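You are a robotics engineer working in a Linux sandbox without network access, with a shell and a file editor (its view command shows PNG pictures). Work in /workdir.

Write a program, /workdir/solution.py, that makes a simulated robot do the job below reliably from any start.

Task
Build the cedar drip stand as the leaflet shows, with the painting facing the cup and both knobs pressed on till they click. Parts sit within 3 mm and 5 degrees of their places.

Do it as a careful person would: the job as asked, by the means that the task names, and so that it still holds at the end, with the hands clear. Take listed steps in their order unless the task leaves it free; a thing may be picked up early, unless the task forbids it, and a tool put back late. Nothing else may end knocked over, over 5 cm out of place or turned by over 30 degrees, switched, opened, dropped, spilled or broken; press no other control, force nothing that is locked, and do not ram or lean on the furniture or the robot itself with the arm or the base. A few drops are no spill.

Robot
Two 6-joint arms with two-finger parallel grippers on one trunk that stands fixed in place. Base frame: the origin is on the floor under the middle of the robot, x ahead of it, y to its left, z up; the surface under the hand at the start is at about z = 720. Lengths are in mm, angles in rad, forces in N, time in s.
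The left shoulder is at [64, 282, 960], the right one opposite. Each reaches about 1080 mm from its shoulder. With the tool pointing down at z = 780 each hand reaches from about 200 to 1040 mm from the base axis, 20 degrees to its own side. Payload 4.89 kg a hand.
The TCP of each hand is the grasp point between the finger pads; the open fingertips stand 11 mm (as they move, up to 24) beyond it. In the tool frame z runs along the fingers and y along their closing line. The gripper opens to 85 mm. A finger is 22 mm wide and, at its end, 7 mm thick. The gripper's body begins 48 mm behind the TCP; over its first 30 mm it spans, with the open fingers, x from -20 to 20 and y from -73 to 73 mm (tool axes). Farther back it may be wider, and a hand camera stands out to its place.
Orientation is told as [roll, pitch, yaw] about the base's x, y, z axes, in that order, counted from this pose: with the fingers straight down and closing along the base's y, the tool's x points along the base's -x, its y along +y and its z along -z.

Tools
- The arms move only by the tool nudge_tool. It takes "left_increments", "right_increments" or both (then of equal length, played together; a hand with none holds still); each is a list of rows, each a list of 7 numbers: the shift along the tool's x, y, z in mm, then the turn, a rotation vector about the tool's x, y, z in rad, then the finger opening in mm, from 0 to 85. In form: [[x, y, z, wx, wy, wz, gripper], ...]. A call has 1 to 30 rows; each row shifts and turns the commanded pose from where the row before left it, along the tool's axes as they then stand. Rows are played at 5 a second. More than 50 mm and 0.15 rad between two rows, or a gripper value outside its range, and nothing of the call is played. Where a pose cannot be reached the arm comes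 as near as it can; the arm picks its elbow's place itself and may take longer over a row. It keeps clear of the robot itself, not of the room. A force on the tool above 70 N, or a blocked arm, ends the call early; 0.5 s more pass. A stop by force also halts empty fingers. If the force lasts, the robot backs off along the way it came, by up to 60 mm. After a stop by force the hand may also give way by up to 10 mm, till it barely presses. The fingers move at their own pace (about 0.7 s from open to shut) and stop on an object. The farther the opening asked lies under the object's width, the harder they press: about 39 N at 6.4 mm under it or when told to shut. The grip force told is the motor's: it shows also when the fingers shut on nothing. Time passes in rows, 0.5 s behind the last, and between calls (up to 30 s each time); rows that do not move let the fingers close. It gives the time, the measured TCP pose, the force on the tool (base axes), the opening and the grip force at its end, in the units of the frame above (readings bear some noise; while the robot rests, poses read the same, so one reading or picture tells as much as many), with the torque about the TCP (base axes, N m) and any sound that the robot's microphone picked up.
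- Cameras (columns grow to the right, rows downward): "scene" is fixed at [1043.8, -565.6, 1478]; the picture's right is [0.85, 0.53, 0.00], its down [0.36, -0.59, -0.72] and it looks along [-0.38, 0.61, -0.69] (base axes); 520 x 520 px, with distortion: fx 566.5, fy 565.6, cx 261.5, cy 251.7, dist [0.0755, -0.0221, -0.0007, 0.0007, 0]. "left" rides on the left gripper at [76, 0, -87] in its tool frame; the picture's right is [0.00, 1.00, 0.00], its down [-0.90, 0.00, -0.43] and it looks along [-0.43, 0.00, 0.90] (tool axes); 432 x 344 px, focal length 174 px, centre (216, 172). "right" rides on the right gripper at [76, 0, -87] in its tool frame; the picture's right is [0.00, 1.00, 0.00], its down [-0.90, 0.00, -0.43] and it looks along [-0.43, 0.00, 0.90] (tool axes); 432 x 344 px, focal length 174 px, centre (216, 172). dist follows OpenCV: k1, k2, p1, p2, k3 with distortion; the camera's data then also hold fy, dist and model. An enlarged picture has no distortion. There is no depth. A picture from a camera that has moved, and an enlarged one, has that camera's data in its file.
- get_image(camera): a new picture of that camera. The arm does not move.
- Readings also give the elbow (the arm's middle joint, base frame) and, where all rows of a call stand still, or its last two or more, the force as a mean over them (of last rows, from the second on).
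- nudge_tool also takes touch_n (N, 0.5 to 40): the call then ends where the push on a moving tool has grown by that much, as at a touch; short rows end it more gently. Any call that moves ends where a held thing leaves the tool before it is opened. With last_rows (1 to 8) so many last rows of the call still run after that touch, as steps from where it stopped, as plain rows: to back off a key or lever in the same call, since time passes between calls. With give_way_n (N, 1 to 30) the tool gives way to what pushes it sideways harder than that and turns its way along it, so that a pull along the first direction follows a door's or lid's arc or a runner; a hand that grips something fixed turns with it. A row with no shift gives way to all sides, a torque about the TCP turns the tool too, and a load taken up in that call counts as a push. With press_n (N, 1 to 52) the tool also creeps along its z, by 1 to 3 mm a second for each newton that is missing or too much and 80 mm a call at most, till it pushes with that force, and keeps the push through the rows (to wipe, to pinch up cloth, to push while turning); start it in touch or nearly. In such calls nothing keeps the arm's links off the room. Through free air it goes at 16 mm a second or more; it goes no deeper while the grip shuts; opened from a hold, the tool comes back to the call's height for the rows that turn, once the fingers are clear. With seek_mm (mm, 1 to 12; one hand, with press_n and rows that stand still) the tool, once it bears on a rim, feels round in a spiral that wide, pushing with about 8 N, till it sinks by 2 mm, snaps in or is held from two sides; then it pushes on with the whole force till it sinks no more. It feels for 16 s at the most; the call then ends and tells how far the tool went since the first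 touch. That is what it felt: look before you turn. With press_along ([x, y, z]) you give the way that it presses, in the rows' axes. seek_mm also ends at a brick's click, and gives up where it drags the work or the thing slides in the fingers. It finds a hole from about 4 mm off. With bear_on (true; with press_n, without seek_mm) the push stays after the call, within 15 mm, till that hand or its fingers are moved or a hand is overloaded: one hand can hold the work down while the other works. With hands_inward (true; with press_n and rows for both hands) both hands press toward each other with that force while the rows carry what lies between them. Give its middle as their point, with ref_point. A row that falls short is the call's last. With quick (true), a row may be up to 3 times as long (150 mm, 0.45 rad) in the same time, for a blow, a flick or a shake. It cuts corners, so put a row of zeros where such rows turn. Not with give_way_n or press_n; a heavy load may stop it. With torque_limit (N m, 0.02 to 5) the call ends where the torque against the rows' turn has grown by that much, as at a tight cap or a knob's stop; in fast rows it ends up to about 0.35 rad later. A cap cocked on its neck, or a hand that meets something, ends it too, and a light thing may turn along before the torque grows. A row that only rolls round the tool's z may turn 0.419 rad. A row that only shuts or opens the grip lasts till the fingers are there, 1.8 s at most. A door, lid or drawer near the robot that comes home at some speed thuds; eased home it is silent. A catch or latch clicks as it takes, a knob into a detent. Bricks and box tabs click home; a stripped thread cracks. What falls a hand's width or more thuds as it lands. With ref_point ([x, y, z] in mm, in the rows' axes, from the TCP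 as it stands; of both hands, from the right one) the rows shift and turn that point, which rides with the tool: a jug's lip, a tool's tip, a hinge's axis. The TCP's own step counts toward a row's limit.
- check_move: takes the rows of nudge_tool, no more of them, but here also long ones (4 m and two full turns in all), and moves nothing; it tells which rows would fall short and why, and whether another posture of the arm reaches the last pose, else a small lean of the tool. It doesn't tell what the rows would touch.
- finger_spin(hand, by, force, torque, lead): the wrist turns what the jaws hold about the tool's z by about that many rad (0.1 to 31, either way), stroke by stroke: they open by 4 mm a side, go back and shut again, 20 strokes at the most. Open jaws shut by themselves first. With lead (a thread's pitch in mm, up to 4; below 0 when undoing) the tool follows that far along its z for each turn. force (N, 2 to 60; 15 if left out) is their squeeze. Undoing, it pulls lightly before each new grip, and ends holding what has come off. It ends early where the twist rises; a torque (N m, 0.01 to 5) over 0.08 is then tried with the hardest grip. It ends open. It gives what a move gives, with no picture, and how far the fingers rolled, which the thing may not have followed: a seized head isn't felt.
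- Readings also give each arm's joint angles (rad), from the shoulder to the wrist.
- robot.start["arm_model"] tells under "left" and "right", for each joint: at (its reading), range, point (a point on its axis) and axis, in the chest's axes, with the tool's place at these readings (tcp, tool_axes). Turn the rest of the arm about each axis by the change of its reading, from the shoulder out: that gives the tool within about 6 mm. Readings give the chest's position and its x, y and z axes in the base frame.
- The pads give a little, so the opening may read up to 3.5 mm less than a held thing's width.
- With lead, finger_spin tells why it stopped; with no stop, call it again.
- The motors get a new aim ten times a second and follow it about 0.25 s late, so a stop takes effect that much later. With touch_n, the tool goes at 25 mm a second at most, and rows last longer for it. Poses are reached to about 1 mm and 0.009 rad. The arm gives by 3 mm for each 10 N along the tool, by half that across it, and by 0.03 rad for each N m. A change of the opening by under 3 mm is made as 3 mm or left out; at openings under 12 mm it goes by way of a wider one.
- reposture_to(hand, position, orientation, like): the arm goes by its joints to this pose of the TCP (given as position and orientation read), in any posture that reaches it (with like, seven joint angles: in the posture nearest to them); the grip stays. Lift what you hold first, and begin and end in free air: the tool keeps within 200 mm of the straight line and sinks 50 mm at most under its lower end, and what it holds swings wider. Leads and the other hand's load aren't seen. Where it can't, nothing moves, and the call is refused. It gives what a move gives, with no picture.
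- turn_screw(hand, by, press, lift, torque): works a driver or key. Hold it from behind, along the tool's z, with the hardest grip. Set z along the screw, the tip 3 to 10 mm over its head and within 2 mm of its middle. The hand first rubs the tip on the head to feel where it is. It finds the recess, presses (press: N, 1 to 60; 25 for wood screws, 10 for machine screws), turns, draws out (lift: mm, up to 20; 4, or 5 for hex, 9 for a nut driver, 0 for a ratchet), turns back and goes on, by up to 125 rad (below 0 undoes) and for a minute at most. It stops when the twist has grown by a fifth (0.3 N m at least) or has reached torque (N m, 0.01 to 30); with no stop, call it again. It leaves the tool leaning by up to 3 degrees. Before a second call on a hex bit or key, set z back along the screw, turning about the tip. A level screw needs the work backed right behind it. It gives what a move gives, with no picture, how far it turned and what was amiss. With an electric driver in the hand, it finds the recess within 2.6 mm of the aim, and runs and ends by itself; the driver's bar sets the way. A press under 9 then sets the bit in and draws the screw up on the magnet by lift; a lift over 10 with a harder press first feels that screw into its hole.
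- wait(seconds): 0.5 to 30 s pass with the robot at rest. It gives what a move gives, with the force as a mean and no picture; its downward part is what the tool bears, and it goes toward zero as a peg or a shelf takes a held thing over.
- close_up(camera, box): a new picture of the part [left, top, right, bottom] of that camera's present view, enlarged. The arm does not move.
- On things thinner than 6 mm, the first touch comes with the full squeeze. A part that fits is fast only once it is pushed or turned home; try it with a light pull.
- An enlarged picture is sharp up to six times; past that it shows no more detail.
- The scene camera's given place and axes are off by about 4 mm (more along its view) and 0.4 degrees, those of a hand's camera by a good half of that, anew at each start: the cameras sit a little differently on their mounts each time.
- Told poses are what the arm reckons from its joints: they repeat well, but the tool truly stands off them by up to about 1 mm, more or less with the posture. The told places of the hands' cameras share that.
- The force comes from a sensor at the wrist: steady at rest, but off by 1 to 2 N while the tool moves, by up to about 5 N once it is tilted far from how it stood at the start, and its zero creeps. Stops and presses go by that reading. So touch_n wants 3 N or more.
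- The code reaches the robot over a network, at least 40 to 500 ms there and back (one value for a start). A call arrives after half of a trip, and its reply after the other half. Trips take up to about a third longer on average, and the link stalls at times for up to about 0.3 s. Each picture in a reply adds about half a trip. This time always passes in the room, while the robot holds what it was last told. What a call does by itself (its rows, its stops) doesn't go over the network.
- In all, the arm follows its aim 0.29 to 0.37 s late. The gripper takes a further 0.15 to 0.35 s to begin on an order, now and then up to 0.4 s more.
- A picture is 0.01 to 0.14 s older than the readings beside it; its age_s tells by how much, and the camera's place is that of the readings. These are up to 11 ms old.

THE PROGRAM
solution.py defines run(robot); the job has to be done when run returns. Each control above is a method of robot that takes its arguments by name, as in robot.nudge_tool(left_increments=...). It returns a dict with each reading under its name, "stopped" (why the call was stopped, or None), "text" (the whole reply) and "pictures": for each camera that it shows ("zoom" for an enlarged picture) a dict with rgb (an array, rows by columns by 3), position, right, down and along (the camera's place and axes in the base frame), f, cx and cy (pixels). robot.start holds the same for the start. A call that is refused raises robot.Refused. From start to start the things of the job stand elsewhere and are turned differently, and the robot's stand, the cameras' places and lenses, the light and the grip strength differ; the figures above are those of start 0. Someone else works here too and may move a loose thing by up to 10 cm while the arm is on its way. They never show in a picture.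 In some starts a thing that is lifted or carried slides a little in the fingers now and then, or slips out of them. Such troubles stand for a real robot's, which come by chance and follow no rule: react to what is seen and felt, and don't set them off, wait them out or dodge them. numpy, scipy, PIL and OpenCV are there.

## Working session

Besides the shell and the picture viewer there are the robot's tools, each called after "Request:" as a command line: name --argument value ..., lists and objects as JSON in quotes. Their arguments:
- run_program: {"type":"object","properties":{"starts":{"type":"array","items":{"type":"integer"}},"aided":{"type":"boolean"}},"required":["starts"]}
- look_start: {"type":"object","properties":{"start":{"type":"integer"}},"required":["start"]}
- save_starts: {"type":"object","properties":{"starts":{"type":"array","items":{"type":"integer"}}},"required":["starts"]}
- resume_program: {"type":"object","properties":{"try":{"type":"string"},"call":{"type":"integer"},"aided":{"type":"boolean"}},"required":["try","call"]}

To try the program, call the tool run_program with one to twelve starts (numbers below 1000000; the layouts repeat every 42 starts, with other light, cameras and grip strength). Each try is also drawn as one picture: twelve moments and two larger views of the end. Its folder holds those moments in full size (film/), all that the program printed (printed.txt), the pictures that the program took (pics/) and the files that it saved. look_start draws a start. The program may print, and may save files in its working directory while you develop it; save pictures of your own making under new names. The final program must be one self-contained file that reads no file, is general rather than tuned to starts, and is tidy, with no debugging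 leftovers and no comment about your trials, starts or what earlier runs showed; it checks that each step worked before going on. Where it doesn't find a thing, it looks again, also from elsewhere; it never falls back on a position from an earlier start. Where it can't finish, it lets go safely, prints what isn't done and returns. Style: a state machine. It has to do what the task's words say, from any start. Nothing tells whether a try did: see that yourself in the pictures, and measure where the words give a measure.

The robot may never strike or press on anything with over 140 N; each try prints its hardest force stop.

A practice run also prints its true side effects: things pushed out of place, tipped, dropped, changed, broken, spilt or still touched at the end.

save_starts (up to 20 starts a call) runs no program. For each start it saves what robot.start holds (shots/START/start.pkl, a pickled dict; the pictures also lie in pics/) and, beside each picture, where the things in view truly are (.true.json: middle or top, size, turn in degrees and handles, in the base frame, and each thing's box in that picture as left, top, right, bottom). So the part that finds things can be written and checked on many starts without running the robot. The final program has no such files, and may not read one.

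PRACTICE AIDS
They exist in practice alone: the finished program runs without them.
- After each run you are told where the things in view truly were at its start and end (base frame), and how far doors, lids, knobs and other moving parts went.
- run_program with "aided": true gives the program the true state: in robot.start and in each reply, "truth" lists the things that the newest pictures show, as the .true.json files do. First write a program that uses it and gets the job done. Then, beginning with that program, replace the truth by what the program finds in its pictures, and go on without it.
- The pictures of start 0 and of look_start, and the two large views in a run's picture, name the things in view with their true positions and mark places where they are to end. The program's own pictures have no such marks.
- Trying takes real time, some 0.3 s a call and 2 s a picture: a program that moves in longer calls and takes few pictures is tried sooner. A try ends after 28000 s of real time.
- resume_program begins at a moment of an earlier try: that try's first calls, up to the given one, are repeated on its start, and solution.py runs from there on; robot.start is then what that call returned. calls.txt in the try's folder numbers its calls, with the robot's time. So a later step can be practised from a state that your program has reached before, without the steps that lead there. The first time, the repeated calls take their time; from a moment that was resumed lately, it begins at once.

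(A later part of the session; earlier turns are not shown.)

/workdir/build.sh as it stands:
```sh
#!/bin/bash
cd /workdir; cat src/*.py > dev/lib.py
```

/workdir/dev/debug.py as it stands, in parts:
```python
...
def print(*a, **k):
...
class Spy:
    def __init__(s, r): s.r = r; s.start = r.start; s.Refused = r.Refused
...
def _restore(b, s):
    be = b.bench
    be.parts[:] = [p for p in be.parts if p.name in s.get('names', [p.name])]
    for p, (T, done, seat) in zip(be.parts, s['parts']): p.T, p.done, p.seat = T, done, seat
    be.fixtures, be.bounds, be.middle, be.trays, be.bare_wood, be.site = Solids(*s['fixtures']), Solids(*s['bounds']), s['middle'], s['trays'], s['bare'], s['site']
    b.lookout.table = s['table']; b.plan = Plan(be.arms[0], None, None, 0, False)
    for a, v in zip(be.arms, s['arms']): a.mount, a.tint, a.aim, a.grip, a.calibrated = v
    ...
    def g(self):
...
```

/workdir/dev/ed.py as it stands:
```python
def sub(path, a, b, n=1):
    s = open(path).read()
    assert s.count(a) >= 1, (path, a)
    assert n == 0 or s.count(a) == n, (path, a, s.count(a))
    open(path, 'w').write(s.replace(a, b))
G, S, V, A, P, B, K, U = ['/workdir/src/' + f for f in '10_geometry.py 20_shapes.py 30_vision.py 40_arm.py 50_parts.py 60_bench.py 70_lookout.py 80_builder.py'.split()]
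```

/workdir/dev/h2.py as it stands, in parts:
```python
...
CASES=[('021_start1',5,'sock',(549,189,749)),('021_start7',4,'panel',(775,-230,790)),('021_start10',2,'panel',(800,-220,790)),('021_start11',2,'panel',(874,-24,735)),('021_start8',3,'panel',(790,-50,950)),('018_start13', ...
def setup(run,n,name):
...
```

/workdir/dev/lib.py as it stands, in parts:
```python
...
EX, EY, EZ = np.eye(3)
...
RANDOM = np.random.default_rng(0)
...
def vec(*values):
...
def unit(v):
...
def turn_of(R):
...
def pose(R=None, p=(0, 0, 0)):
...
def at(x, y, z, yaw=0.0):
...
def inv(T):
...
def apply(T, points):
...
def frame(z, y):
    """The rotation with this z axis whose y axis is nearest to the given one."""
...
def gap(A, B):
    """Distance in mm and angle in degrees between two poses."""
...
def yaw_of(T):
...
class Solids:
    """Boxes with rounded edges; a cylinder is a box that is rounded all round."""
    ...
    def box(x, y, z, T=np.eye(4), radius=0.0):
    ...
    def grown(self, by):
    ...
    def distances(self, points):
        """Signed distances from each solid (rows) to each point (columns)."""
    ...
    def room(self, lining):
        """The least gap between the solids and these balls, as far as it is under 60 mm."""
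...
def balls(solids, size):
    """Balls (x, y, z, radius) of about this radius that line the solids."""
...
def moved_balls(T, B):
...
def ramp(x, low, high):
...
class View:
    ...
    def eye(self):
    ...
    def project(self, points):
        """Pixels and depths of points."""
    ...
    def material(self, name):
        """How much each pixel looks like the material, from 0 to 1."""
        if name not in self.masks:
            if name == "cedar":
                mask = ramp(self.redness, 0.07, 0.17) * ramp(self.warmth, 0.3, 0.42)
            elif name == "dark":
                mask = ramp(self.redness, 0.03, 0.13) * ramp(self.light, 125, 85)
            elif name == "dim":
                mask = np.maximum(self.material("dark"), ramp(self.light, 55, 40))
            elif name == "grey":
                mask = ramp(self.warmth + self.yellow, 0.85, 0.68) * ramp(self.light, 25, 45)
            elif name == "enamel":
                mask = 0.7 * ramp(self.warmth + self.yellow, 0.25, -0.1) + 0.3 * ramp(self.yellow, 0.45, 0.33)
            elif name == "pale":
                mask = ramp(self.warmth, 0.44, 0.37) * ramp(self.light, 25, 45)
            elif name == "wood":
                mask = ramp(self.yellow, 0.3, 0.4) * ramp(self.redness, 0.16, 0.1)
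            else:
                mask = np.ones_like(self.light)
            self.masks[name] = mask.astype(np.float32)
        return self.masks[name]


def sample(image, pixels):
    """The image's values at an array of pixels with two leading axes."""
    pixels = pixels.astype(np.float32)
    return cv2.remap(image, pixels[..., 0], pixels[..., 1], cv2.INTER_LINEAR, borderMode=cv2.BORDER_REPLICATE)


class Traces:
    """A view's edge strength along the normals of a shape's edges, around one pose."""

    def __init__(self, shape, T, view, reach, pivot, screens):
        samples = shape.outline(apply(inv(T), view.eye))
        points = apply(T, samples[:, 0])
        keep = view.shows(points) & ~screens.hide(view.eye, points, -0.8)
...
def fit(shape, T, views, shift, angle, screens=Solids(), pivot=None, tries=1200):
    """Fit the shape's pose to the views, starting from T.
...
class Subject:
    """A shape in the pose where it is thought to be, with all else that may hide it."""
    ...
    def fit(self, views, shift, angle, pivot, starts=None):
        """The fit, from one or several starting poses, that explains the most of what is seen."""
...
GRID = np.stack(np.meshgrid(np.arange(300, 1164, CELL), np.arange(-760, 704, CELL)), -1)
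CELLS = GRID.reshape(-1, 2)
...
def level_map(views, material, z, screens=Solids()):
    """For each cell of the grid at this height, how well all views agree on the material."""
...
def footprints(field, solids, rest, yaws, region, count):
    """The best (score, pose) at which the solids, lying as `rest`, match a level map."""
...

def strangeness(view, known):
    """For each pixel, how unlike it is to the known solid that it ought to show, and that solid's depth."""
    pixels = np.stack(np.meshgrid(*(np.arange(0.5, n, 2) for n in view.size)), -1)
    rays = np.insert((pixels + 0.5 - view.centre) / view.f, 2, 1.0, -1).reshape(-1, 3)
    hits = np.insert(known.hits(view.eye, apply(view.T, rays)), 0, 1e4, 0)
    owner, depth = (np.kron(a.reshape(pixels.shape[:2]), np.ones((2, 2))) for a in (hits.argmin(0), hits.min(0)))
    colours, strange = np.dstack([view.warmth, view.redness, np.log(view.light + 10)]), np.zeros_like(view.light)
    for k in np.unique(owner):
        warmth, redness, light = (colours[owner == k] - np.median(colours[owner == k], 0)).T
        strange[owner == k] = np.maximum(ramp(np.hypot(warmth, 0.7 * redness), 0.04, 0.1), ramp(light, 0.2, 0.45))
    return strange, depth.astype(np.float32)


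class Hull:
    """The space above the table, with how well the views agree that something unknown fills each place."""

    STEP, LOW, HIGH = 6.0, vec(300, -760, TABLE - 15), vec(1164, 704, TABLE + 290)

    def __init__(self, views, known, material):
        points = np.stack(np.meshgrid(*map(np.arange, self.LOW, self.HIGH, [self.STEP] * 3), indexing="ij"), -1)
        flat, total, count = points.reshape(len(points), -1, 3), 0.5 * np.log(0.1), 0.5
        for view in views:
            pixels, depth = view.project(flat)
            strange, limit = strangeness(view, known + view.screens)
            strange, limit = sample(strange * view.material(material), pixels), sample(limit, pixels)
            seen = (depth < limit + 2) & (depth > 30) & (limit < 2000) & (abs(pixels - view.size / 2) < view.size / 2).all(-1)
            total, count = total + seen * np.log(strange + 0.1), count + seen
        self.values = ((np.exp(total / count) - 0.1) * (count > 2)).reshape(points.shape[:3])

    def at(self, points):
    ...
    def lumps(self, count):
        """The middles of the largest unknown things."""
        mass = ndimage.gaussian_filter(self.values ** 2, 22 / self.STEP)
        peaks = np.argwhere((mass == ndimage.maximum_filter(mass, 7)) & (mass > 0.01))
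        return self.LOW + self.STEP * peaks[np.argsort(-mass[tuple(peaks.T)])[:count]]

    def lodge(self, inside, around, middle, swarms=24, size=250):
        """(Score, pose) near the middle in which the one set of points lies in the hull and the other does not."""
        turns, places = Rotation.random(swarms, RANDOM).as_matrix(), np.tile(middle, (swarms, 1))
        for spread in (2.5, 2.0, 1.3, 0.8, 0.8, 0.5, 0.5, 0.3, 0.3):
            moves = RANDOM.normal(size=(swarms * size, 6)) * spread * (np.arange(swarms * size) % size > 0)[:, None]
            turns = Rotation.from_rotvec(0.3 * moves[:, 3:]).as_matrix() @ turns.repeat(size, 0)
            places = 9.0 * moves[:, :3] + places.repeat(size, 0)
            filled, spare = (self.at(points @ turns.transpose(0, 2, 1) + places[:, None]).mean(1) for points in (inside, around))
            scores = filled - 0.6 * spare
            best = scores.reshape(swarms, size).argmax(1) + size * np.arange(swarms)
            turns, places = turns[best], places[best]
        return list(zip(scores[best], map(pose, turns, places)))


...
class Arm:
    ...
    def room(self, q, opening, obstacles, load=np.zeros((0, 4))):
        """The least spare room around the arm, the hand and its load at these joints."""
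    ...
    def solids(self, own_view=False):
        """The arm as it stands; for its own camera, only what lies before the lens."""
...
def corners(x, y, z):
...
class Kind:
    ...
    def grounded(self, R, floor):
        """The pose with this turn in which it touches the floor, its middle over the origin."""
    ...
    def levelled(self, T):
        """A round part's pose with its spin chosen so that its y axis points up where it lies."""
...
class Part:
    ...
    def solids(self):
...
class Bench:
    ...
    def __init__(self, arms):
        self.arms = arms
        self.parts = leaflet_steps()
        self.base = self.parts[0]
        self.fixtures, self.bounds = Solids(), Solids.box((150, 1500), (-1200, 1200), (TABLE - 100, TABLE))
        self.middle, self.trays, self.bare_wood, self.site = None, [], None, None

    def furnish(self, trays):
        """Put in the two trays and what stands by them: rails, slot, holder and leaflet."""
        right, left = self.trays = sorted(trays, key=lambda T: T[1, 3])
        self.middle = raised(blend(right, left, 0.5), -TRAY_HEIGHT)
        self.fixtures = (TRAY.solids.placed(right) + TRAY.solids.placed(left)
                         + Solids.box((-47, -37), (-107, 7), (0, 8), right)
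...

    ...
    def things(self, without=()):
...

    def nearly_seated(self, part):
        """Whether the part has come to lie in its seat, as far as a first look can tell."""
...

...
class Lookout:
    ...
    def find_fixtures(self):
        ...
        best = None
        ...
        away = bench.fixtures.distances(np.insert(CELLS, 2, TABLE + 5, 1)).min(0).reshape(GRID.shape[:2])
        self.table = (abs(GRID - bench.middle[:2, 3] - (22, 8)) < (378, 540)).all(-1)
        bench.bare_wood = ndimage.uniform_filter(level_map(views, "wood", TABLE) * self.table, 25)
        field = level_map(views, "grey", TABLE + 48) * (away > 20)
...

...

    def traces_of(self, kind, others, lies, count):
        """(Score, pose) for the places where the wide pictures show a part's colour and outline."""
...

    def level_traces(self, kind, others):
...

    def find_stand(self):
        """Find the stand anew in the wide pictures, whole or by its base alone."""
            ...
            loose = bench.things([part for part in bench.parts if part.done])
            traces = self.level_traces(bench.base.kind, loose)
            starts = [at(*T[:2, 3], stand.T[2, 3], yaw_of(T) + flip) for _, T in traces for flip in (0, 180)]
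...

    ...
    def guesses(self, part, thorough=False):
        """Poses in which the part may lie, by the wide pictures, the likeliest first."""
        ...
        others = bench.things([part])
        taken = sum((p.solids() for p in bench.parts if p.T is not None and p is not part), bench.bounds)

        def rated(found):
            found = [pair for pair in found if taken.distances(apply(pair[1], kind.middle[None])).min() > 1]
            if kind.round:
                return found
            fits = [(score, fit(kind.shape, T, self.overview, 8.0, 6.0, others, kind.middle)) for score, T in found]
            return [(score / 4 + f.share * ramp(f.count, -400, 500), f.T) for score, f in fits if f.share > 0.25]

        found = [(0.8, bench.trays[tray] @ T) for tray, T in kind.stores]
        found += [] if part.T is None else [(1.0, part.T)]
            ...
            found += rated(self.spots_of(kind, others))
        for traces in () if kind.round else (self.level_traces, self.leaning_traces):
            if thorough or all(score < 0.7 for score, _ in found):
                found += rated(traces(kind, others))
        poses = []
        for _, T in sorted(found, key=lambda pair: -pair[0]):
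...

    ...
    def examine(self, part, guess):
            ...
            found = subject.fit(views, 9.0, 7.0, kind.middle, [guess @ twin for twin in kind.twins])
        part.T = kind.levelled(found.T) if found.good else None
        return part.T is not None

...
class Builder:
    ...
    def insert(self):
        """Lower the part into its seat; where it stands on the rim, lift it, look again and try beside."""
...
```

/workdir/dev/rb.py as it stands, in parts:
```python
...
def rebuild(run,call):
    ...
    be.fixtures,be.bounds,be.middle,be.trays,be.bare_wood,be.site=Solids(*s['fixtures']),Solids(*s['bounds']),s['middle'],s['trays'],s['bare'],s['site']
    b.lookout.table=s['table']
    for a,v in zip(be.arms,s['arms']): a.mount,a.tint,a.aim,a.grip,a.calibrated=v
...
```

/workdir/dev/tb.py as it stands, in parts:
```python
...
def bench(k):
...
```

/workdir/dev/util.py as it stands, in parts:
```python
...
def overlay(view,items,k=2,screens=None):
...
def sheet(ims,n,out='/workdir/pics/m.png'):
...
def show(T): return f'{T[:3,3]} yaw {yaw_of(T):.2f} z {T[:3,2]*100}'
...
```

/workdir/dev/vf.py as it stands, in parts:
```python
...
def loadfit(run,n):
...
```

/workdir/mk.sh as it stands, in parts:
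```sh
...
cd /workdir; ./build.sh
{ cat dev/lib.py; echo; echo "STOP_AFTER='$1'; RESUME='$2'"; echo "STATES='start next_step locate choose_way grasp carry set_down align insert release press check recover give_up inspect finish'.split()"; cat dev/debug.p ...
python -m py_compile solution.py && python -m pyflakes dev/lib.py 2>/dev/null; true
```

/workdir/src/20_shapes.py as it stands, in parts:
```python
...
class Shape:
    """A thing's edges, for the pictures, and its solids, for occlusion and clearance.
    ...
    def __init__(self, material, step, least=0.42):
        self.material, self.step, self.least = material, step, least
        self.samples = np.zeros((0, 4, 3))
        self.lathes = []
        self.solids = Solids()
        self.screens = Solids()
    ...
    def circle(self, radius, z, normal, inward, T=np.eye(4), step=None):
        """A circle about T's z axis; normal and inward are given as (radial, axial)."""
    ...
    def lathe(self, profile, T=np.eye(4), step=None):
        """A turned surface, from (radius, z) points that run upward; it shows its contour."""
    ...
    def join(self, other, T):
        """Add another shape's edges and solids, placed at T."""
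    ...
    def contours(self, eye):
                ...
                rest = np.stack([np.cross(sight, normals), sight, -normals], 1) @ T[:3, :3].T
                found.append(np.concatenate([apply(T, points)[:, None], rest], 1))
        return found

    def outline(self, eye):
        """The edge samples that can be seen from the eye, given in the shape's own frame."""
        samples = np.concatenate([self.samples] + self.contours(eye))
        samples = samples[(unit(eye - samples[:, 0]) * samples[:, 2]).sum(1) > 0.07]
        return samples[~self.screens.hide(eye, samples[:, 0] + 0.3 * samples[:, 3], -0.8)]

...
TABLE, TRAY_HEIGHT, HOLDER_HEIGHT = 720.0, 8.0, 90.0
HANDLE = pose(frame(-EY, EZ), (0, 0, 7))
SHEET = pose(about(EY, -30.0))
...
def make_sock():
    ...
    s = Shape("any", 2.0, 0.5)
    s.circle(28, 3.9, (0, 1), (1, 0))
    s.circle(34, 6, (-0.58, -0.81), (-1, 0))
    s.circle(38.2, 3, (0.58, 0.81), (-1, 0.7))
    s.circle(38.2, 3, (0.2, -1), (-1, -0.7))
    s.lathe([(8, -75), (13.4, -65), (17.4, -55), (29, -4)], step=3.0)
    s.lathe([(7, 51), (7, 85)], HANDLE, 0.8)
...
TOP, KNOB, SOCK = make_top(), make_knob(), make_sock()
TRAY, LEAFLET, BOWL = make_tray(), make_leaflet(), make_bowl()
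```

View /workdir/pics/m.png

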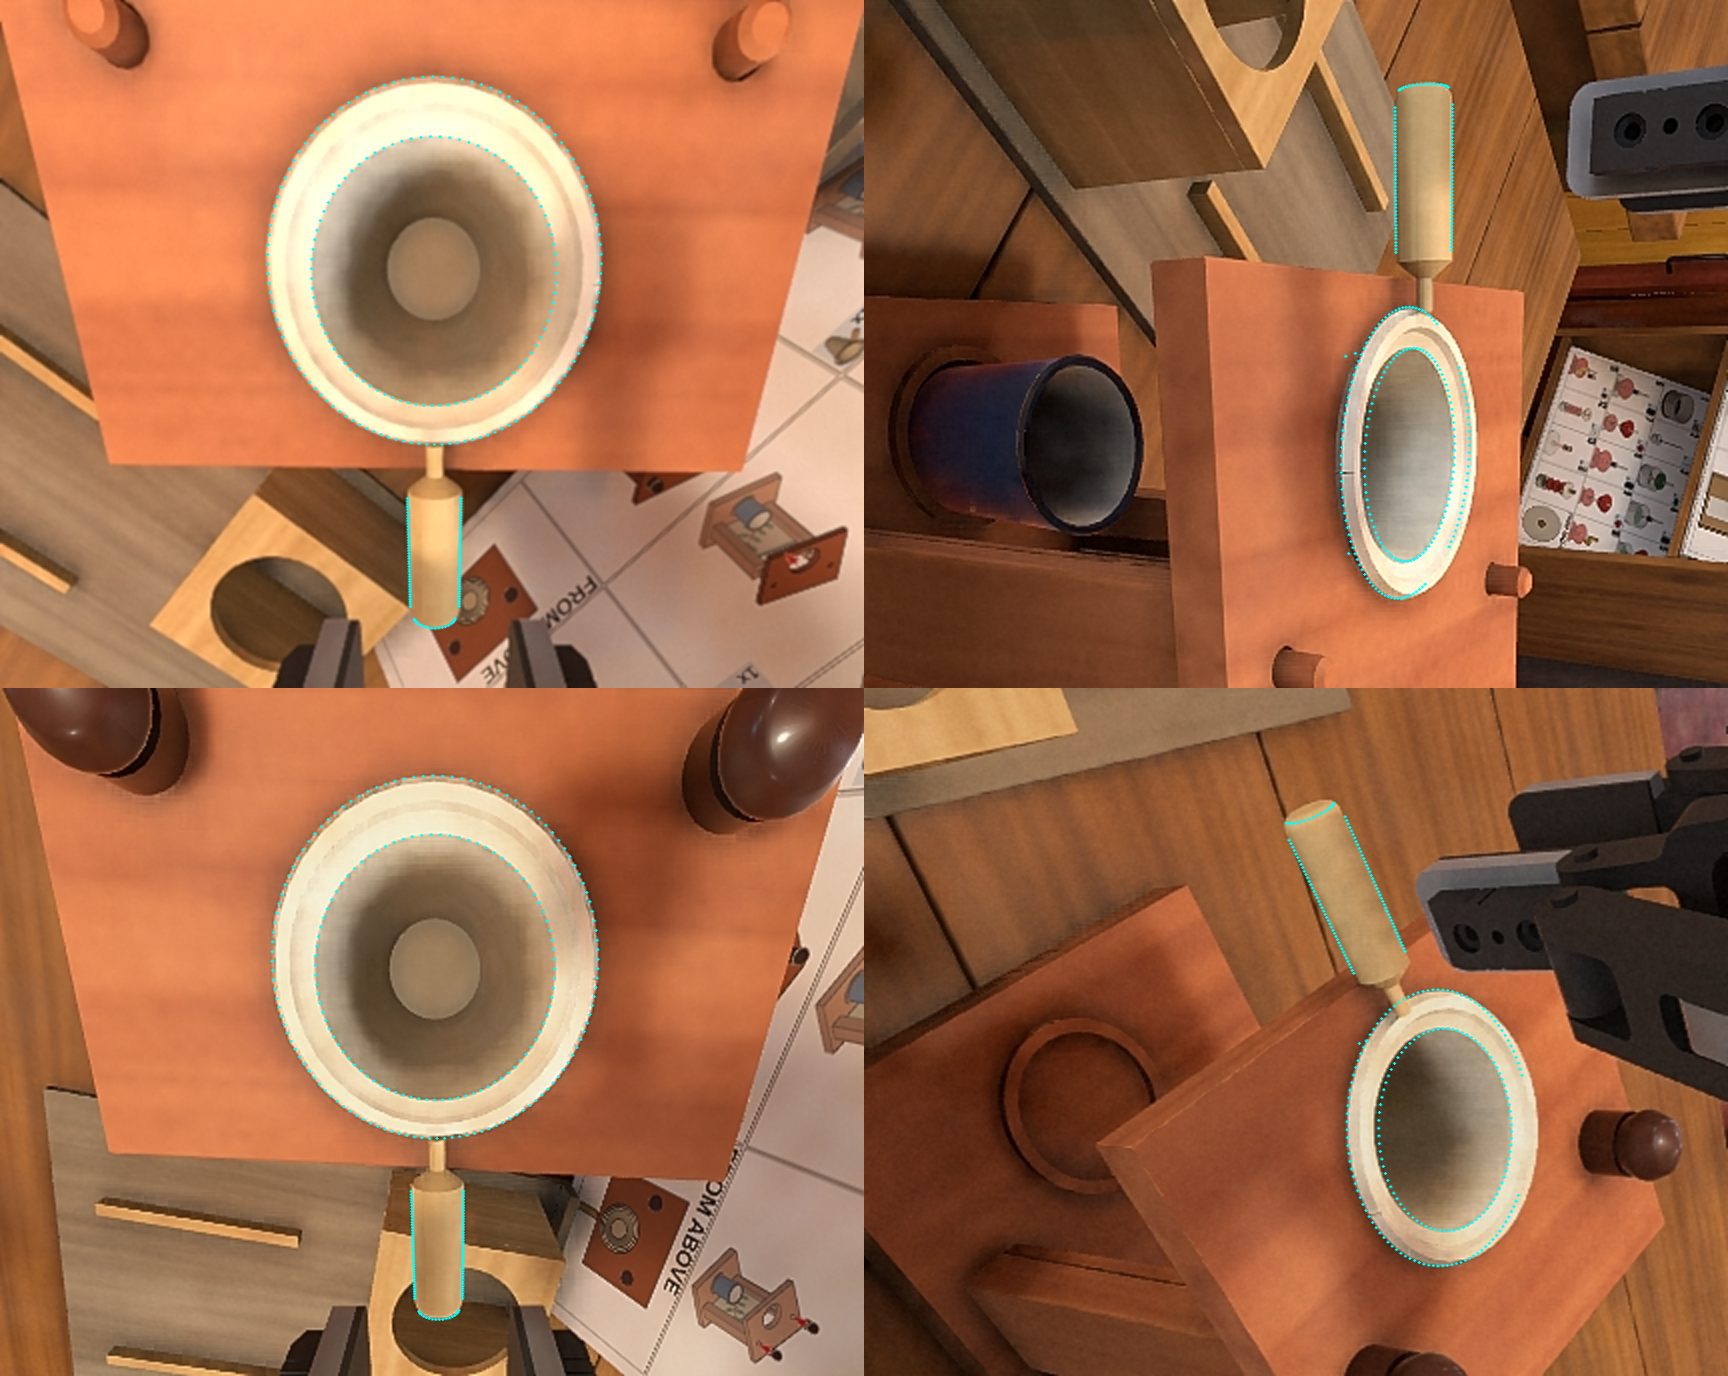

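```bash
cd /workdir/dev && cat > k5.py <<'EOF'
from vf import *
import re
D=[loadfit(r,n) for r,n in [('021_start10',189),('021_start10',192),('021_start10',195),('021_start10',240),('021_start11',193),('021_start11',210),('021_start7',235),('021_start7',238),('021_start7',249),('021_start7',252),('021_start7',281),('021_start7',292)]]
# unwrap: sample the picture along the vertical (z) line through given radius on near and far side
ims=[]
for d in D[:12]:
    T=d['T']@at(*(inv(d['T'])@d['found'])[:2,3],0,yaw_of(inv(d['T'])@d['found']))
    for v in d['views']:
        e=apply(inv(T),v.eye); el=np.degrees(np.arctan2(e[2],np.hypot(e[0],e[1]))); az=np.arctan2(e[1],e[0])
        if el>45: continue
        out=vec(np.cos(az),np.sin(az),0); rs=np.arange(-50,50,.1)
        P=rs[:,None]*out+EZ*3; px=v.project(apply(T,P))[0]; prof=sample(v.light,px[None])[0]; g=abs(np.gradient(ndimage.gaussian_filter1d(np.log(prof+15),2)))*10
        pk=[i for i in range(1,len(g)-1) if g[i]>g[i-1] and g[i]>=g[i+1] and g[i]>0.035]
        # handle centre height
        side=np.sign(e[0]); zs=np.arange(-12,22,.1); res=[]
        for y in(-56,-80):
            P=vec(0,y,0)+zs[:,None]*EZ; pr=sample(np.dstack([v.light,v.redness*200,v.warmth*200]),v.project(apply(T,P))[0][None])[0]; gg=np.linalg.norm(np.gradient(ndimage.gaussian_filter1d(pr,2,axis=0),axis=0),axis=1)
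            lo=zs[np.argmax(gg*(zs<1))]; hi=zs[np.argmax(gg*(zs>9))]; res.append((round((lo+hi)/2,1),round((hi-lo)/2*np.cos(np.arctan2(e[2],abs(e[0]))),1)))
        print(f'el {el:.0f} az {np.degrees(az):.0f} d {np.linalg.norm(e):.0f}',' '.join(f'{rs[i]:.1f}({g[i]:.2f})' for i in pk),'handle',res)
EOF
python k5.py | sed 's/np.float64//g'
```

```text
el 27 az -7 d 304 -43.3(0.07) -41.6(0.17) -40.1(0.05) -38.6(0.05) -25.4(0.10) -24.2(0.06) 13.0(0.05) 13.8(0.05) 14.3(0.05) 15.6(0.04) 19.4(0.04) 26.8(0.04) 28.8(0.40) 29.7(0.41) 32.8(0.04) 39.0(0.33) 39.8(0.28) 41.7(0.14) 43.6(0.04) 44.3(0.05) 46.2(0.06) handle [((4.0), (7.7)), ((4.2), (7.0))]
el 27 az 33 d 216 -40.9(0.14) -37.3(0.06) -31.5(0.04) -23.7(0.21) 26.4(0.05) 28.4(0.57) 31.8(0.17) 38.2(0.74) 40.5(0.26) 42.5(0.07) 44.5(0.08) handle [((2.5), (9.2)), ((4.7), (6.9))]
el 26 az -45 d 318 -45.2(0.07) -43.8(0.16) -43.1(0.15) -41.5(0.04) -40.3(0.04) -39.6(0.04) -27.3(0.09) -25.3(0.10) 27.2(0.04) 28.3(0.31) 29.2(0.56) 32.9(0.09) 39.5(0.32) 40.3(0.29) 44.1(0.07) 46.0(0.06) 46.8(0.06) handle [((5.4), (6.9)), ((4.9), (6.9))]
el 40 az -10 d 224 -41.7(0.22) -38.1(0.05) -27.6(0.14) 0.5(0.07) 3.2(0.04) 4.0(0.05) 4.5(0.05) 4.9(0.04) 8.8(0.05) 12.3(0.04) 28.7(0.83) 38.0(0.67) 39.9(0.10) 41.7(0.08) handle [((1.5), (10.0)), ((5.0), (8.8))]
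el 44 az 101 d 207 -49.7(0.06) -47.4(0.14) -45.6(0.09) -44.0(0.40) -42.5(0.28) -39.7(0.21) -38.0(0.34) -34.8(0.15) -31.0(0.05) -25.1(0.17) -3.5(0.04) 29.2(0.78) 34.5(0.21) 38.3(0.86) 39.5(0.16) 40.6(0.15) 41.3(0.16) handle [((3.8), (2.9)), ((2.3), (2.5))]
el 24 az -28 d 238 -44.1(0.12) -42.9(0.12) -24.7(0.07) -23.7(0.07) 29.3(0.38) 33.3(0.09) 40.0(0.34) 45.6(0.07) 46.6(0.07) 47.8(0.06) 48.6(0.05) handle [((5.2), (6.8)), ((0.6), (10.4))]
el 37 az -119 d 241 -42.1(0.22) -37.5(0.04) -27.0(0.10) 5.3(0.04) 30.1(0.63) 35.1(0.12) 39.2(0.46) 39.7(0.47) 41.4(0.08) 43.5(0.09) handle [((3.9), (7.1)), ((3.2), (7.1))]
el 31 az -29 d 320 -43.3(0.17) -27.2(0.05) -26.6(0.06) 1.5(0.04) 5.7(0.04) 6.8(0.04) 8.8(0.04) 12.1(0.06) 12.6(0.06) 13.6(0.05) 15.3(0.04) 28.5(0.58) 32.5(0.04) 38.1(0.31) 40.2(0.12) 43.2(0.06) handle [((4.1), (9.4)), ((3.5), (9.6))]
el 31 az -29 d 320 -43.8(0.16) -43.3(0.15) -27.5(0.05) 11.9(0.06) 14.3(0.05) 15.9(0.06) 17.1(0.05) 18.0(0.05) 27.8(0.43) 28.8(0.45) 32.4(0.05) 38.1(0.26) 44.1(0.04) 44.7(0.04) 45.7(0.04) handle [((3.7), (9.3)), ((3.2), (9.7))]
el 21 az -143 d 312 -49.1(0.06) -48.4(0.06) -46.8(0.08) -46.0(0.07) -45.3(0.07) -44.2(0.04) -43.7(0.04) -43.2(0.04) -25.7(0.04) -24.4(0.04) -23.5(0.04) 24.4(0.09) 26.2(0.13) 28.0(0.08) 38.8(0.17) 40.1(0.18) 41.3(0.06) 43.7(0.04) 44.2(0.04) 47.9(0.04) 49.2(0.04) handle [((4.7), (9.0)), ((7.4), (7.7))]
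el 43 az -37 d 334 -40.3(0.24) -27.4(0.12) -9.3(0.04) -5.9(0.05) -1.8(0.06) -0.7(0.05) 0.3(0.04) 1.0(0.04) 28.8(0.63) 33.9(0.08) 38.0(0.52) 41.4(0.08) handle [((3.9), (8.7)), ((6.9), (6.6))]
el 40 az -37 d 307 -40.7(0.22) -27.0(0.13) -4.7(0.05) -3.9(0.05) 2.4(0.04) 28.8(0.61) 33.7(0.04) 38.3(0.44) 41.8(0.06) handle [((6.8), (6.6)), ((2.4), (9.5))]
el 41 az 0 d 221 -41.6(0.18) -37.9(0.04) -27.6(0.10) -1.9(0.04) 0.0(0.04) 2.4(0.06) 6.1(0.05) 8.2(0.04) 12.2(0.04) 28.0(0.79) 34.0(0.09) 37.7(0.47) 40.0(0.15) handle [((7.2), (6.7)), ((7.8), (6.1))]
el 24 az -55 d 247 -48.3(0.06) -47.0(0.11) -46.6(0.11) -26.9(0.06) 26.2(0.28) 31.0(0.07) 37.6(0.37) 38.4(0.29) 42.4(0.12) 45.3(0.07) 46.2(0.07) 49.1(0.04) handle [((6.5), (6.9)), ((6.3), (6.9))]
el 42 az 21 d 212 -40.8(0.23) -27.0(0.10) -3.8(0.04) -2.5(0.04) -1.1(0.04) -0.9(0.04) 1.4(0.06) 2.5(0.07) 4.1(0.05) 6.3(0.08) 21.4(0.04) 28.5(0.78) 34.0(0.11) 38.1(0.61) 40.7(0.15) 44.4(0.04) handle [((2.0), (9.6)), ((5.8), (6.8))]
el 26 az 4 d 226 -44.1(0.09) -43.3(0.09) -25.4(0.04) -25.0(0.04) 28.0(0.32) 31.8(0.06) 38.2(0.25) 43.1(0.04) 44.4(0.04) handle [((6.7), (6.5)), ((7.9), (7.6))]
el 26 az 4 d 226 -45.5(0.05) -44.8(0.06) -44.0(0.06) -43.3(0.09) -42.7(0.08) -41.4(0.06) 14.3(0.04) 15.2(0.04) 28.2(0.26) 38.4(0.24) 44.7(0.04) handle [((6.4), (6.6)), ((6.5), (6.4))]
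```

```bash
cd /workdir/dev && cat > /tmp/e1.py <<'EOF'
from ed import *
sub(S,'''        self.lathes = []
''','''        self.lathes, self.hoops = [], []
''')
sub(S,'''                found.append(np.concatenate([apply(T, points)[:, None], rest], 1))
        return found
''','''                found.append(np.concatenate([apply(T, points)[:, None], rest], 1))
        for radius, z, thickness in self.hoops:
            out = np.array([(np.cos(angle), np.sin(angle), 0) for angle in np.arange(0, 2 * np.pi, self.step / radius)])
            tangents, sight = np.cross(EZ, out), unit(eye - radius * out - z * EZ)
            side = unit(np.cross(tangents, sight)) * np.sign(eye[2] - z)
            found.append(np.stack([radius * out + z * EZ + thickness * side, tangents, sight, -side], 1))
        return found
''')
sub(S,'''    s.circle(28, 3.9, (0, 1), (1, 0))
    s.circle(34, 6, (-0.58, -0.81), (-1, 0))
    s.circle(38.2, 3, (0.58, 0.81), (-1, 0.7))
    s.circle(38.2, 3, (0.2, -1), (-1, -0.7))
''','''    s.hoops.append((34.9, 4.3, 3.3))
    s.circle(28.4, 3.2, (1, 0.8), (1, 0))
''')
EOF
PYTHONPATH=. python /tmp/e1.py && ../build.sh && cat > k6.py <<'EOF'
from vf import *
D=[loadfit(r,n) for r,n in [('021_start10',189),('021_start10',192),('021_start10',195),('021_start10',240),('021_start10',224),('021_start11',193),('021_start11',210),('021_start7',235),('021_start7',238),('021_start7',249),('021_start7',252),('021_start7',281),('021_start7',292)]]
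def mk(R=34.9,z=4.3,t=3.3,ri=28.4,zi=3.2,hz=7,hr=7,end=88.3,dz=0):
    s=Shape('any',2.,.5); s.hoops.append((R,z,t)); s.circle(ri,zi,(1,.8),(1,0)); H=pose(frame(-EY,EZ),(0,0,hz))
    s.lathe([(8, -75+dz), (13.4, -65+dz), (17.4, -55+dz), (29, -4+dz)], step=3.0); s.lathe([(hr,51),(hr,85)],H,.8); s.circle(6,end,(1,0),(0,-1),H,1.); s.solids,s.screens=SOCK.solids,SOCK.screens; return s
def score(**k):
    s=mk(**k); return np.mean([fit(s,d['T']@at(*(inv(d['T'])@d['found'])[:2,3],0,yaw_of(inv(d['T'])@d['found'])),d['views'],(1.5,1.5,.01),(.01,.01,1),d['screens'],vec(0,0,0),0).share for d in D])
p=dict(R=34.9,z=4.3,t=3.3,ri=28.4,zi=3.2,hz=7,hr=7,end=88.3,dz=0)
for it in range(2):
  for k in p:
    st=.5 if k in('hz','zi','dz') else .25
    sc={round(p[k]+i*st,2):score(**{**p,k:p[k]+i*st}) for i in range(-4,5)}; p[k]=max(sc,key=sc.get); print(k,p[k],[round(float(x),3) for x in sc.values()])
s=mk(**p)
for d in D:
    f=Subject(s,d['T'],d['screens']).fit(d['views'],d['shift'],d['angle'],d['pivot']); e=inv(d['T'])@f.T; print(f'{d["share"]:.2f} {f.share:.2f}',f.count,e[:3,3].round(1),np.degrees(turn_of(e[:3,:3])).round(1))
EOF
python k6.py
```

```text
R 34.15 [0.666, 0.671, 0.657, 0.629, 0.586, 0.552, 0.529, 0.493, 0.473]
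z 3.55 [0.722, 0.73, 0.723, 0.702, 0.671, 0.643, 0.622, 0.603, 0.581]
t 3.3 [0.577, 0.615, 0.647, 0.69, 0.73, 0.72, 0.658, 0.579, 0.539]
ri 27.4 [0.73, 0.73, 0.73, 0.73, 0.73, 0.73, 0.73, 0.73, 0.73]
zi 1.2 [0.73, 0.73, 0.73, 0.73, 0.73, 0.661, 0.663, 0.666, 0.666]
hz 6.5 [0.699, 0.711, 0.719, 0.737, 0.73, 0.732, 0.702, 0.641, 0.622]
hr 7.0 [0.658, 0.664, 0.695, 0.727, 0.737, 0.714, 0.668, 0.647, 0.651]
end 88.3 [0.73, 0.732, 0.735, 0.736, 0.737, 0.736, 0.735, 0.732, 0.727]
dz -1.5 [0.739, 0.739, 0.739, 0.738, 0.737, 0.736, 0.735, 0.735, 0.733]
R 34.4 [0.633, 0.651, 0.673, 0.705, 0.739, 0.741, 0.703, 0.637, 0.585]
z 3.3 [0.68, 0.703, 0.728, 0.742, 0.741, 0.73, 0.709, 0.675, 0.639]
t 3.3 [0.594, 0.634, 0.679, 0.732, 0.742, 0.699, 0.615, 0.563, 0.539]
ri 26.4 [0.742, 0.742, 0.742, 0.742, 0.742, 0.742, 0.742, 0.742, 0.742]
zi -0.3 [0.741, 0.742, 0.742, 0.742, 0.742, 0.742, 0.742, 0.742, 0.742]
hz 6.5 [0.679, 0.707, 0.716, 0.724, 0.742, 0.736, 0.737, 0.708, 0.647]
hr 7.0 [0.665, 0.672, 0.699, 0.733, 0.742, 0.719, 0.672, 0.656, 0.651]
end 88.3 [0.734, 0.737, 0.74, 0.741, 0.742, 0.741, 0.741, 0.737, 0.734]
dz -3.0 [0.742, 0.743, 0.741, 0.742, 0.742, 0.741, 0.74, 0.738, 0.737]
0.86 0.91 429 [ 1.  -0.7 -0.1] [ 1.5 -1.2  0.9]
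0.77 0.84 441 [ 0.3  0.7 -0.5] [ 0.5 -1.   1.5]
0.72 0.85 429 [ 1.2 -0.2 -0.2] [ 0.9 -0.1  1. ]
0.73 0.82 439 [ 0.   0.8 -0.5] [ 1.  -0.2  0.9]
0.71 0.78 427 [ 0.4 -0.1 -0.4] [ 1.3 -0.1  1. ]
0.77 0.80 426 [-1.1  1.   0.6] [ 0.1 -0.6  3.1]
0.72 0.75 449 [-1.   1.9  0.3] [-0.1  0.2  3.1]
0.84 0.89 422 [1.2 1.2 0.2] [-0.2 -0.   3.2]
0.74 0.87 428 [1.2 1.4 0.1] [ 0.1 -0.1  2.8]
0.75 0.86 432 [1.3 1.  0.6] [ 0.1 -0.1  3.2]
0.75 0.80 448 [1.3 0.9 0.3] [ 0.5 -0.1  2.1]
0.83 0.86 427 [0.5 1.5 0.2] [ 0.4 -1.2  0.1]
0.80 0.85 427 [0.5 1.4 0.1] [ 0.3 -1.1  0.1]
```

```bash
cd /workdir/dev && cat > /tmp/e1.py <<'EOF'
from ed import *
sub(S,'''    s.hoops.append((34.9, 4.3, 3.3))
    s.circle(28.4, 3.2, (1, 0.8), (1, 0))
''','''    s.hoops.append((34.5, 3.3, 3.3))
''')
sub(S,"HANDLE = pose(frame(-EY, EZ), (0, 0, 7))","HANDLE = pose(frame(-EY, EZ), (0, 0, 6.8))")
sub(S,'''        self.samples = np.zeros((0, 4, 3))
''','''        self.samples = np.zeros((0, 4, 3))
''')
# finder
sub(V,'''        return self.masks[name]

''','''        return self.masks[name]

    def seek(self, material, known):
        """Mark as "sought" what looks like the material and unlike the known solid that it ought to show."""
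        pixels = np.stack(np.meshgrid(*(np.arange(0.5, n, 2) for n in self.size)), -1)
        rays = np.insert((pixels + 0.5 - self.centre) / self.f, 2, 1.0, -1).reshape(-1, 3)
        hits = np.insert((known + self.screens).hits(self.eye, apply(self.T, rays)), 0, 1e4, 0)
        owner, depth = (a.reshape(pixels.shape[:2]).repeat(2, 0).repeat(2, 1) for a in (hits.argmin(0), hits.min(0)))
        colours, odd = np.dstack([self.warmth, self.redness, np.log(self.light + 10)]), 0.5 * self.material("cedar")
        for k in np.unique(owner):
            warmth, redness, light = (colours[owner == k] - np.median(colours[owner == k], 0)).T
            odd[owner == k] += np.maximum(ramp(np.hypot(warmth, 0.7 * redness), 0.04, 0.1), ramp(light, 0.2, 0.45))
        self.masks["sought"], self.depth = np.minimum(odd, 1) * self.material(material), depth.astype(np.float32)

''')
s=open(V).read(); i=s.index('def strangeness'); j=s.index('class Hull'); open(V,'w').write(s[:i]+s[j:])
sub(V,'''with how well the views agree that something unknown fills each place."""''','''with how well the views agree that the thing sought fills each place."""''')
sub(V,'''    def __init__(self, views, known, material):
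''','''    def __init__(self, views):
''')
sub(V,'''            strange, limit = strangeness(view, known + view.screens)
            strange, limit = sample(strange * view.material(material), pixels), sample(limit, pixels)
            seen = (depth < limit + 2) & (depth > 30) & (limit < 2000) & (abs(pixels - view.size / 2) < view.size / 2).all(-1)
            total, count = total + seen * np.log(strange + 0.1), count + seen
''','''            limit, within = sample(view.depth, pixels), (abs(pixels - view.size / 2) < view.size / 2).all(-1)
            seen = within & (depth > 30) & (depth < limit + 2) & (limit < 2000)
            total, count = total + seen * np.log(sample(view.material("sought"), pixels) + 0.1), count + seen
''')
sub(V,'''        """The middles of the largest unknown things."""''','''        """The middles of the largest filled places."""''')
s=open(V).read(); i=s.index('    def lodge'); open(V,'w').write(s[:i]+'''    def lodge(self, kind, middle, swarms=24, size=250):
        """(Score, pose) near the middle in which a part lies in the hull and the space around it does not."""
        strewn = RANDOM.uniform(kind.corners[0] - 15, kind.corners[-1] + 15, (6000, 3))
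        around = strewn[abs(kind.shape.solids.distances(strewn).min(0) - 12) < 3][:70] - kind.middle
        inside = RANDOM.permutation(kind.balls[:, :3])[:70] - kind.middle
        turns, places = Rotation.random(swarms, RANDOM).as_matrix(), np.tile(middle, (swarms, 1))
        for spread in (2.5, 2.0, 1.3, 0.8, 0.8, 0.5, 0.5, 0.3, 0.3):
            moves = RANDOM.normal(size=(swarms * size, 6)) * spread * (np.arange(swarms * size) % size > 0)[:, None]
            turns = Rotation.from_rotvec(0.3 * moves[:, 3:]).as_matrix() @ turns.repeat(size, 0)
            places = 9.0 * moves[:, :3] + places.repeat(size, 0)
            filled, spare = (self.at(points @ turns.transpose(0, 2, 1) + places[:, None]) for points in (inside, around))
            scores = filled.mean(1) - 0.6 * spare.mean(1)
            best = scores.reshape(swarms, size).argmax(1) + size * np.arange(swarms)
            turns, places = turns[best], places[best]
        return [(score, pose(R, place - R @ kind.middle)) for score, R, place in zip(scores[best], turns, places)]
''')
s=open(K).read(); i=s.index('    def traces_of'); j=s.index('    def find_stand')
open(K,'w').write(s[:i]+'''    def level_traces(self, kind, others, material="sought"):
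        """(Score, pose) for the places where the wide pictures show the outline of a part that lies level."""
        found = []
        for rest, height in itertools.product(kind.rests, (4, 18)):
            T = kind.grounded(rest[:3, :3], TABLE + height)
            heights = apply(T, kind.corners)[:, 2]
            level = heights.max() - 4 if np.ptp(heights) < 45 else heights.mean()
            field = level_map(self.overview, material, level, others.grown(-2)) * self.table
            traces = footprints(field, kind.shape.solids, T, range(0, 360, 8), self.table, 40)
            found += [pair for pair in traces if others.room(moved_balls(pair[1], kind.balls[::3])) > -22][:14]
        return sorted(found, key=lambda pair: -pair[0])[:14]

    def leaning_traces(self, kind):
        """(Score, pose) for the ways in which a part could fill the space where something like it is seen."""
        hull = Hull(self.overview)
        found = [pair for middle in hull.lumps(3) for pair in hull.lodge(kind, middle)]
        return sorted(found, key=lambda pair: -pair[0])[:20]

'''+s[j:])
sub(K,"traces = self.level_traces(bench.base.kind, loose)",'traces = self.level_traces(bench.base.kind, loose, "cedar")')
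sub(K,'''        taken = sum((p.solids() for p in bench.parts if p.T is not None and p is not part), bench.bounds)

        def rated(found):
            found = [pair for pair in found if taken.distances(apply(pair[1], kind.middle[None])).min() > 1]
            if kind.round:
                return found
            fits = [(score, fit(kind.shape, T, self.overview, 8.0, 6.0, others, kind.middle)) for score, T in found]
            return [(score / 4 + f.share * ramp(f.count, -400, 500), f.T) for score, f in fits if f.share > 0.25]
''','''        taken = sum((p.solids() for p in bench.parts if p.T is not None and p is not part), bench.bounds)

        def rated(found):
            found = [pair for pair in found if taken.distances(apply(pair[1], kind.middle[None])).min() > -4]
            if kind.round:
                return found
            fits = [(score, fit(kind.shape, T, self.overview, 8.0, 7.0, others, kind.middle)) for score, T in found]
            return [(score / 4 + f.share * ramp(f.count, -400, 500), f.T)
                    for score, f in fits if f.share > 0.25 and bench.possible(part, f.T, 4.0)]
''')
sub(K,'''        for traces in () if kind.round else (self.level_traces, self.leaning_traces):
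            if thorough or all(score < 0.7 for score, _ in found):
                found += rated(traces(kind, others))
''','''        elif thorough or all(score < 0.7 for score, _ in found):
            for view in self.overview:
                view.seek(kind.colour, others + bench.table)
            found += rated(self.level_traces(kind, others))
            if thorough or all(score < 0.7 for score, _ in found):
                found += rated(self.leaning_traces(kind))
''')
sub(K,"        part.T = kind.levelled(found.T) if found.good else None\n","        part.T = kind.levelled(found.T) if found.good and bench.possible(part, found.T, 1.0) else None\n")
sub(K,'''        self.table = (abs(GRID - bench.middle[:2, 3] - (22, 8)) < (378, 540)).all(-1)
''','''        self.table = bench.table.distances(np.insert(CELLS, 2, TABLE - 20, 1)).reshape(GRID.shape[:2]) < -10
''')
sub(B,'''        self.middle, self.trays, self.bare_wood, self.site = None, [], None, None
''','''        self.middle, self.table, self.trays, self.bare_wood, self.site = None, None, [], None, None
''')
sub(B,'''        self.fixtures = (TRAY''','''        self.table = Solids.box((-365, 415), (-545, 560), (-40, 0), self.middle)
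        self.fixtures = (TRAY''')
sub(B,'''    def nearly_seated(self, part):''','''    def possible(self, part, T, slack):
        """Whether the part can be at T: in a place that is made for it, or not sunk into what stands firm."""
        homes = [self.trays[tray] @ store for tray, store in part.kind.stores]
        homes += [self.base.T @ p.seat for p in self.parts if p.kind is part.kind and self.base.done]
        firm = self.bounds + self.things([p for p in self.parts if p is part or not p.done])
        sunk = firm.distances(apply(T, part.kind.balls[:, :3])).min(0) < -slack
        return sunk.mean() < 0.25 or any(gap(T, home)[0] < 15 for home in homes)

    def nearly_seated(self, part):''')
sub('debug.py',"b.lookout.table = s['table'];","b.lookout.table = s['table']; be.table = Solids.box((-365, 415), (-545, 560), (-40, 0), be.middle);")
sub('rb.py',"    b.lookout.table=s['table']","    b.lookout.table=s['table']; be.table=Solids.box((-365,415),(-545,560),(-40,0),be.middle)")
EOF
PYTHONPATH=. python /tmp/e1.py && ../build.sh && cat > h4.py <<'EOF'
from h2 import *
ims=[]
cases=CASES if len(sys.argv)<2 else [CASES[int(k)] for k in sys.argv[1:]]
for run,n,name,tr in cases:
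    b,be,part=setup(run,n,name); t=time.time(); kind=part.kind; part.grasped=1
    G=b.lookout.guesses(part,True); print(run,name,tr,round(time.time()-t,1))
    for T in G:
        f=fit(kind.shape,T,b.lookout.overview,1.,1.,be.things([part]),kind.middle); print('    ',apply(T,kind.middle).round(),T[2,:3].round(2),round(f.share,2),f.count)
    m=apply(G[0],kind.middle); vs=sorted(b.lookout.overview,key=lambda v:np.linalg.norm(v.eye-m))
    for v in vs[:2]:
        im=overlay(v,[(kind.shape,G[0])],3); c=(v.project(m)[0]*3).astype(int); im=np.pad(im,((200,200),(200,200),(0,0))); c=np.clip(c,0,[1296,1032]); ims.append(im[c[1]:c[1]+400,c[0]:c[0]+400])
sheet(ims,4)
EOF
python h4.py
```

```text
021_start1 sock (549, 189, 749) 20.1
     [545. 144. 772.] [ 0.35 -0.4   0.85] 0.59 646
     [577. 164. 742.] [-0.48  0.2   0.86] 0.47 627
     [539. 173. 750.] [0.3  0.26 0.92] 0.4 391
     [597. 168. 748.] [ 0.3   0.34 -0.89] 0.36 530
021_start7 panel (775, -230, 790) 16.8
     [ 764. -207.  788.] [-0.08  0.38  0.92] 0.63 813
     [664.  90. 735.] [0.01 0.98 0.18] 0.48 427
     [797. -79. 795.] [ 0.   -0.04  1.  ] 0.44 572
     [659. 118. 730.] [ 0.06  1.   -0.02] 0.28 465
021_start10 panel (800, -220, 790) 18.1
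     [ 796. -157.  784.] [-1. -0. -0.] 0.81 993
     [ 795. -179.  743.] [-0.04  1.    0.02] 0.34 1173
     [666. -42. 804.] [-0.08 -0.01  1.  ] 0.32 788
021_start11 panel (874, -24, 735) 17.4
     [872. -22. 737.] [-0.04  0.98 -0.17] 0.74 1309
     [ 711. -146.  782.] [-0.05  0.07  1.  ] 0.25 938
021_start8 panel (790, -50, 950) 15.7
     [777. -31. 924.] [-0.77  0.01 -0.64] 0.61 851
     [628. 130. 733.] [0.02 0.99 0.11] 0.43 454
     [790. -48. 803.] [-0.01  0.1   1.  ] 0.35 850
     [760. -48. 929.] [-0.23  0.1  -0.97] 0.36 803
018_start13 panel None 16.2
     [ 616. -257.  744.] [0.   1.   0.01] 0.95 785
     [ 619. -234.  736.] [-0.04  0.99  0.12] 0.47 559
     [ 612. -214.  781.] [-0.11  0.19 -0.97] 0.38 846
     [ 669. -139.  803.] [0.04 0.03 1.  ] 0.36 662
021_start1 top board None 17.9
     [728. 215. 785.] [-0.17  0.54  0.83] 0.72 1305
     [746. 215. 771.] [ 0.57 -0.16 -0.8 ] 0.26 1465
021_start3 second post None 23.7
     [ 897. -162.  740.] [1. 0. 0.] 0.67 2128
     [ 885. -151.  760.] [-0.03  1.   -0.03] 0.34 1964
```

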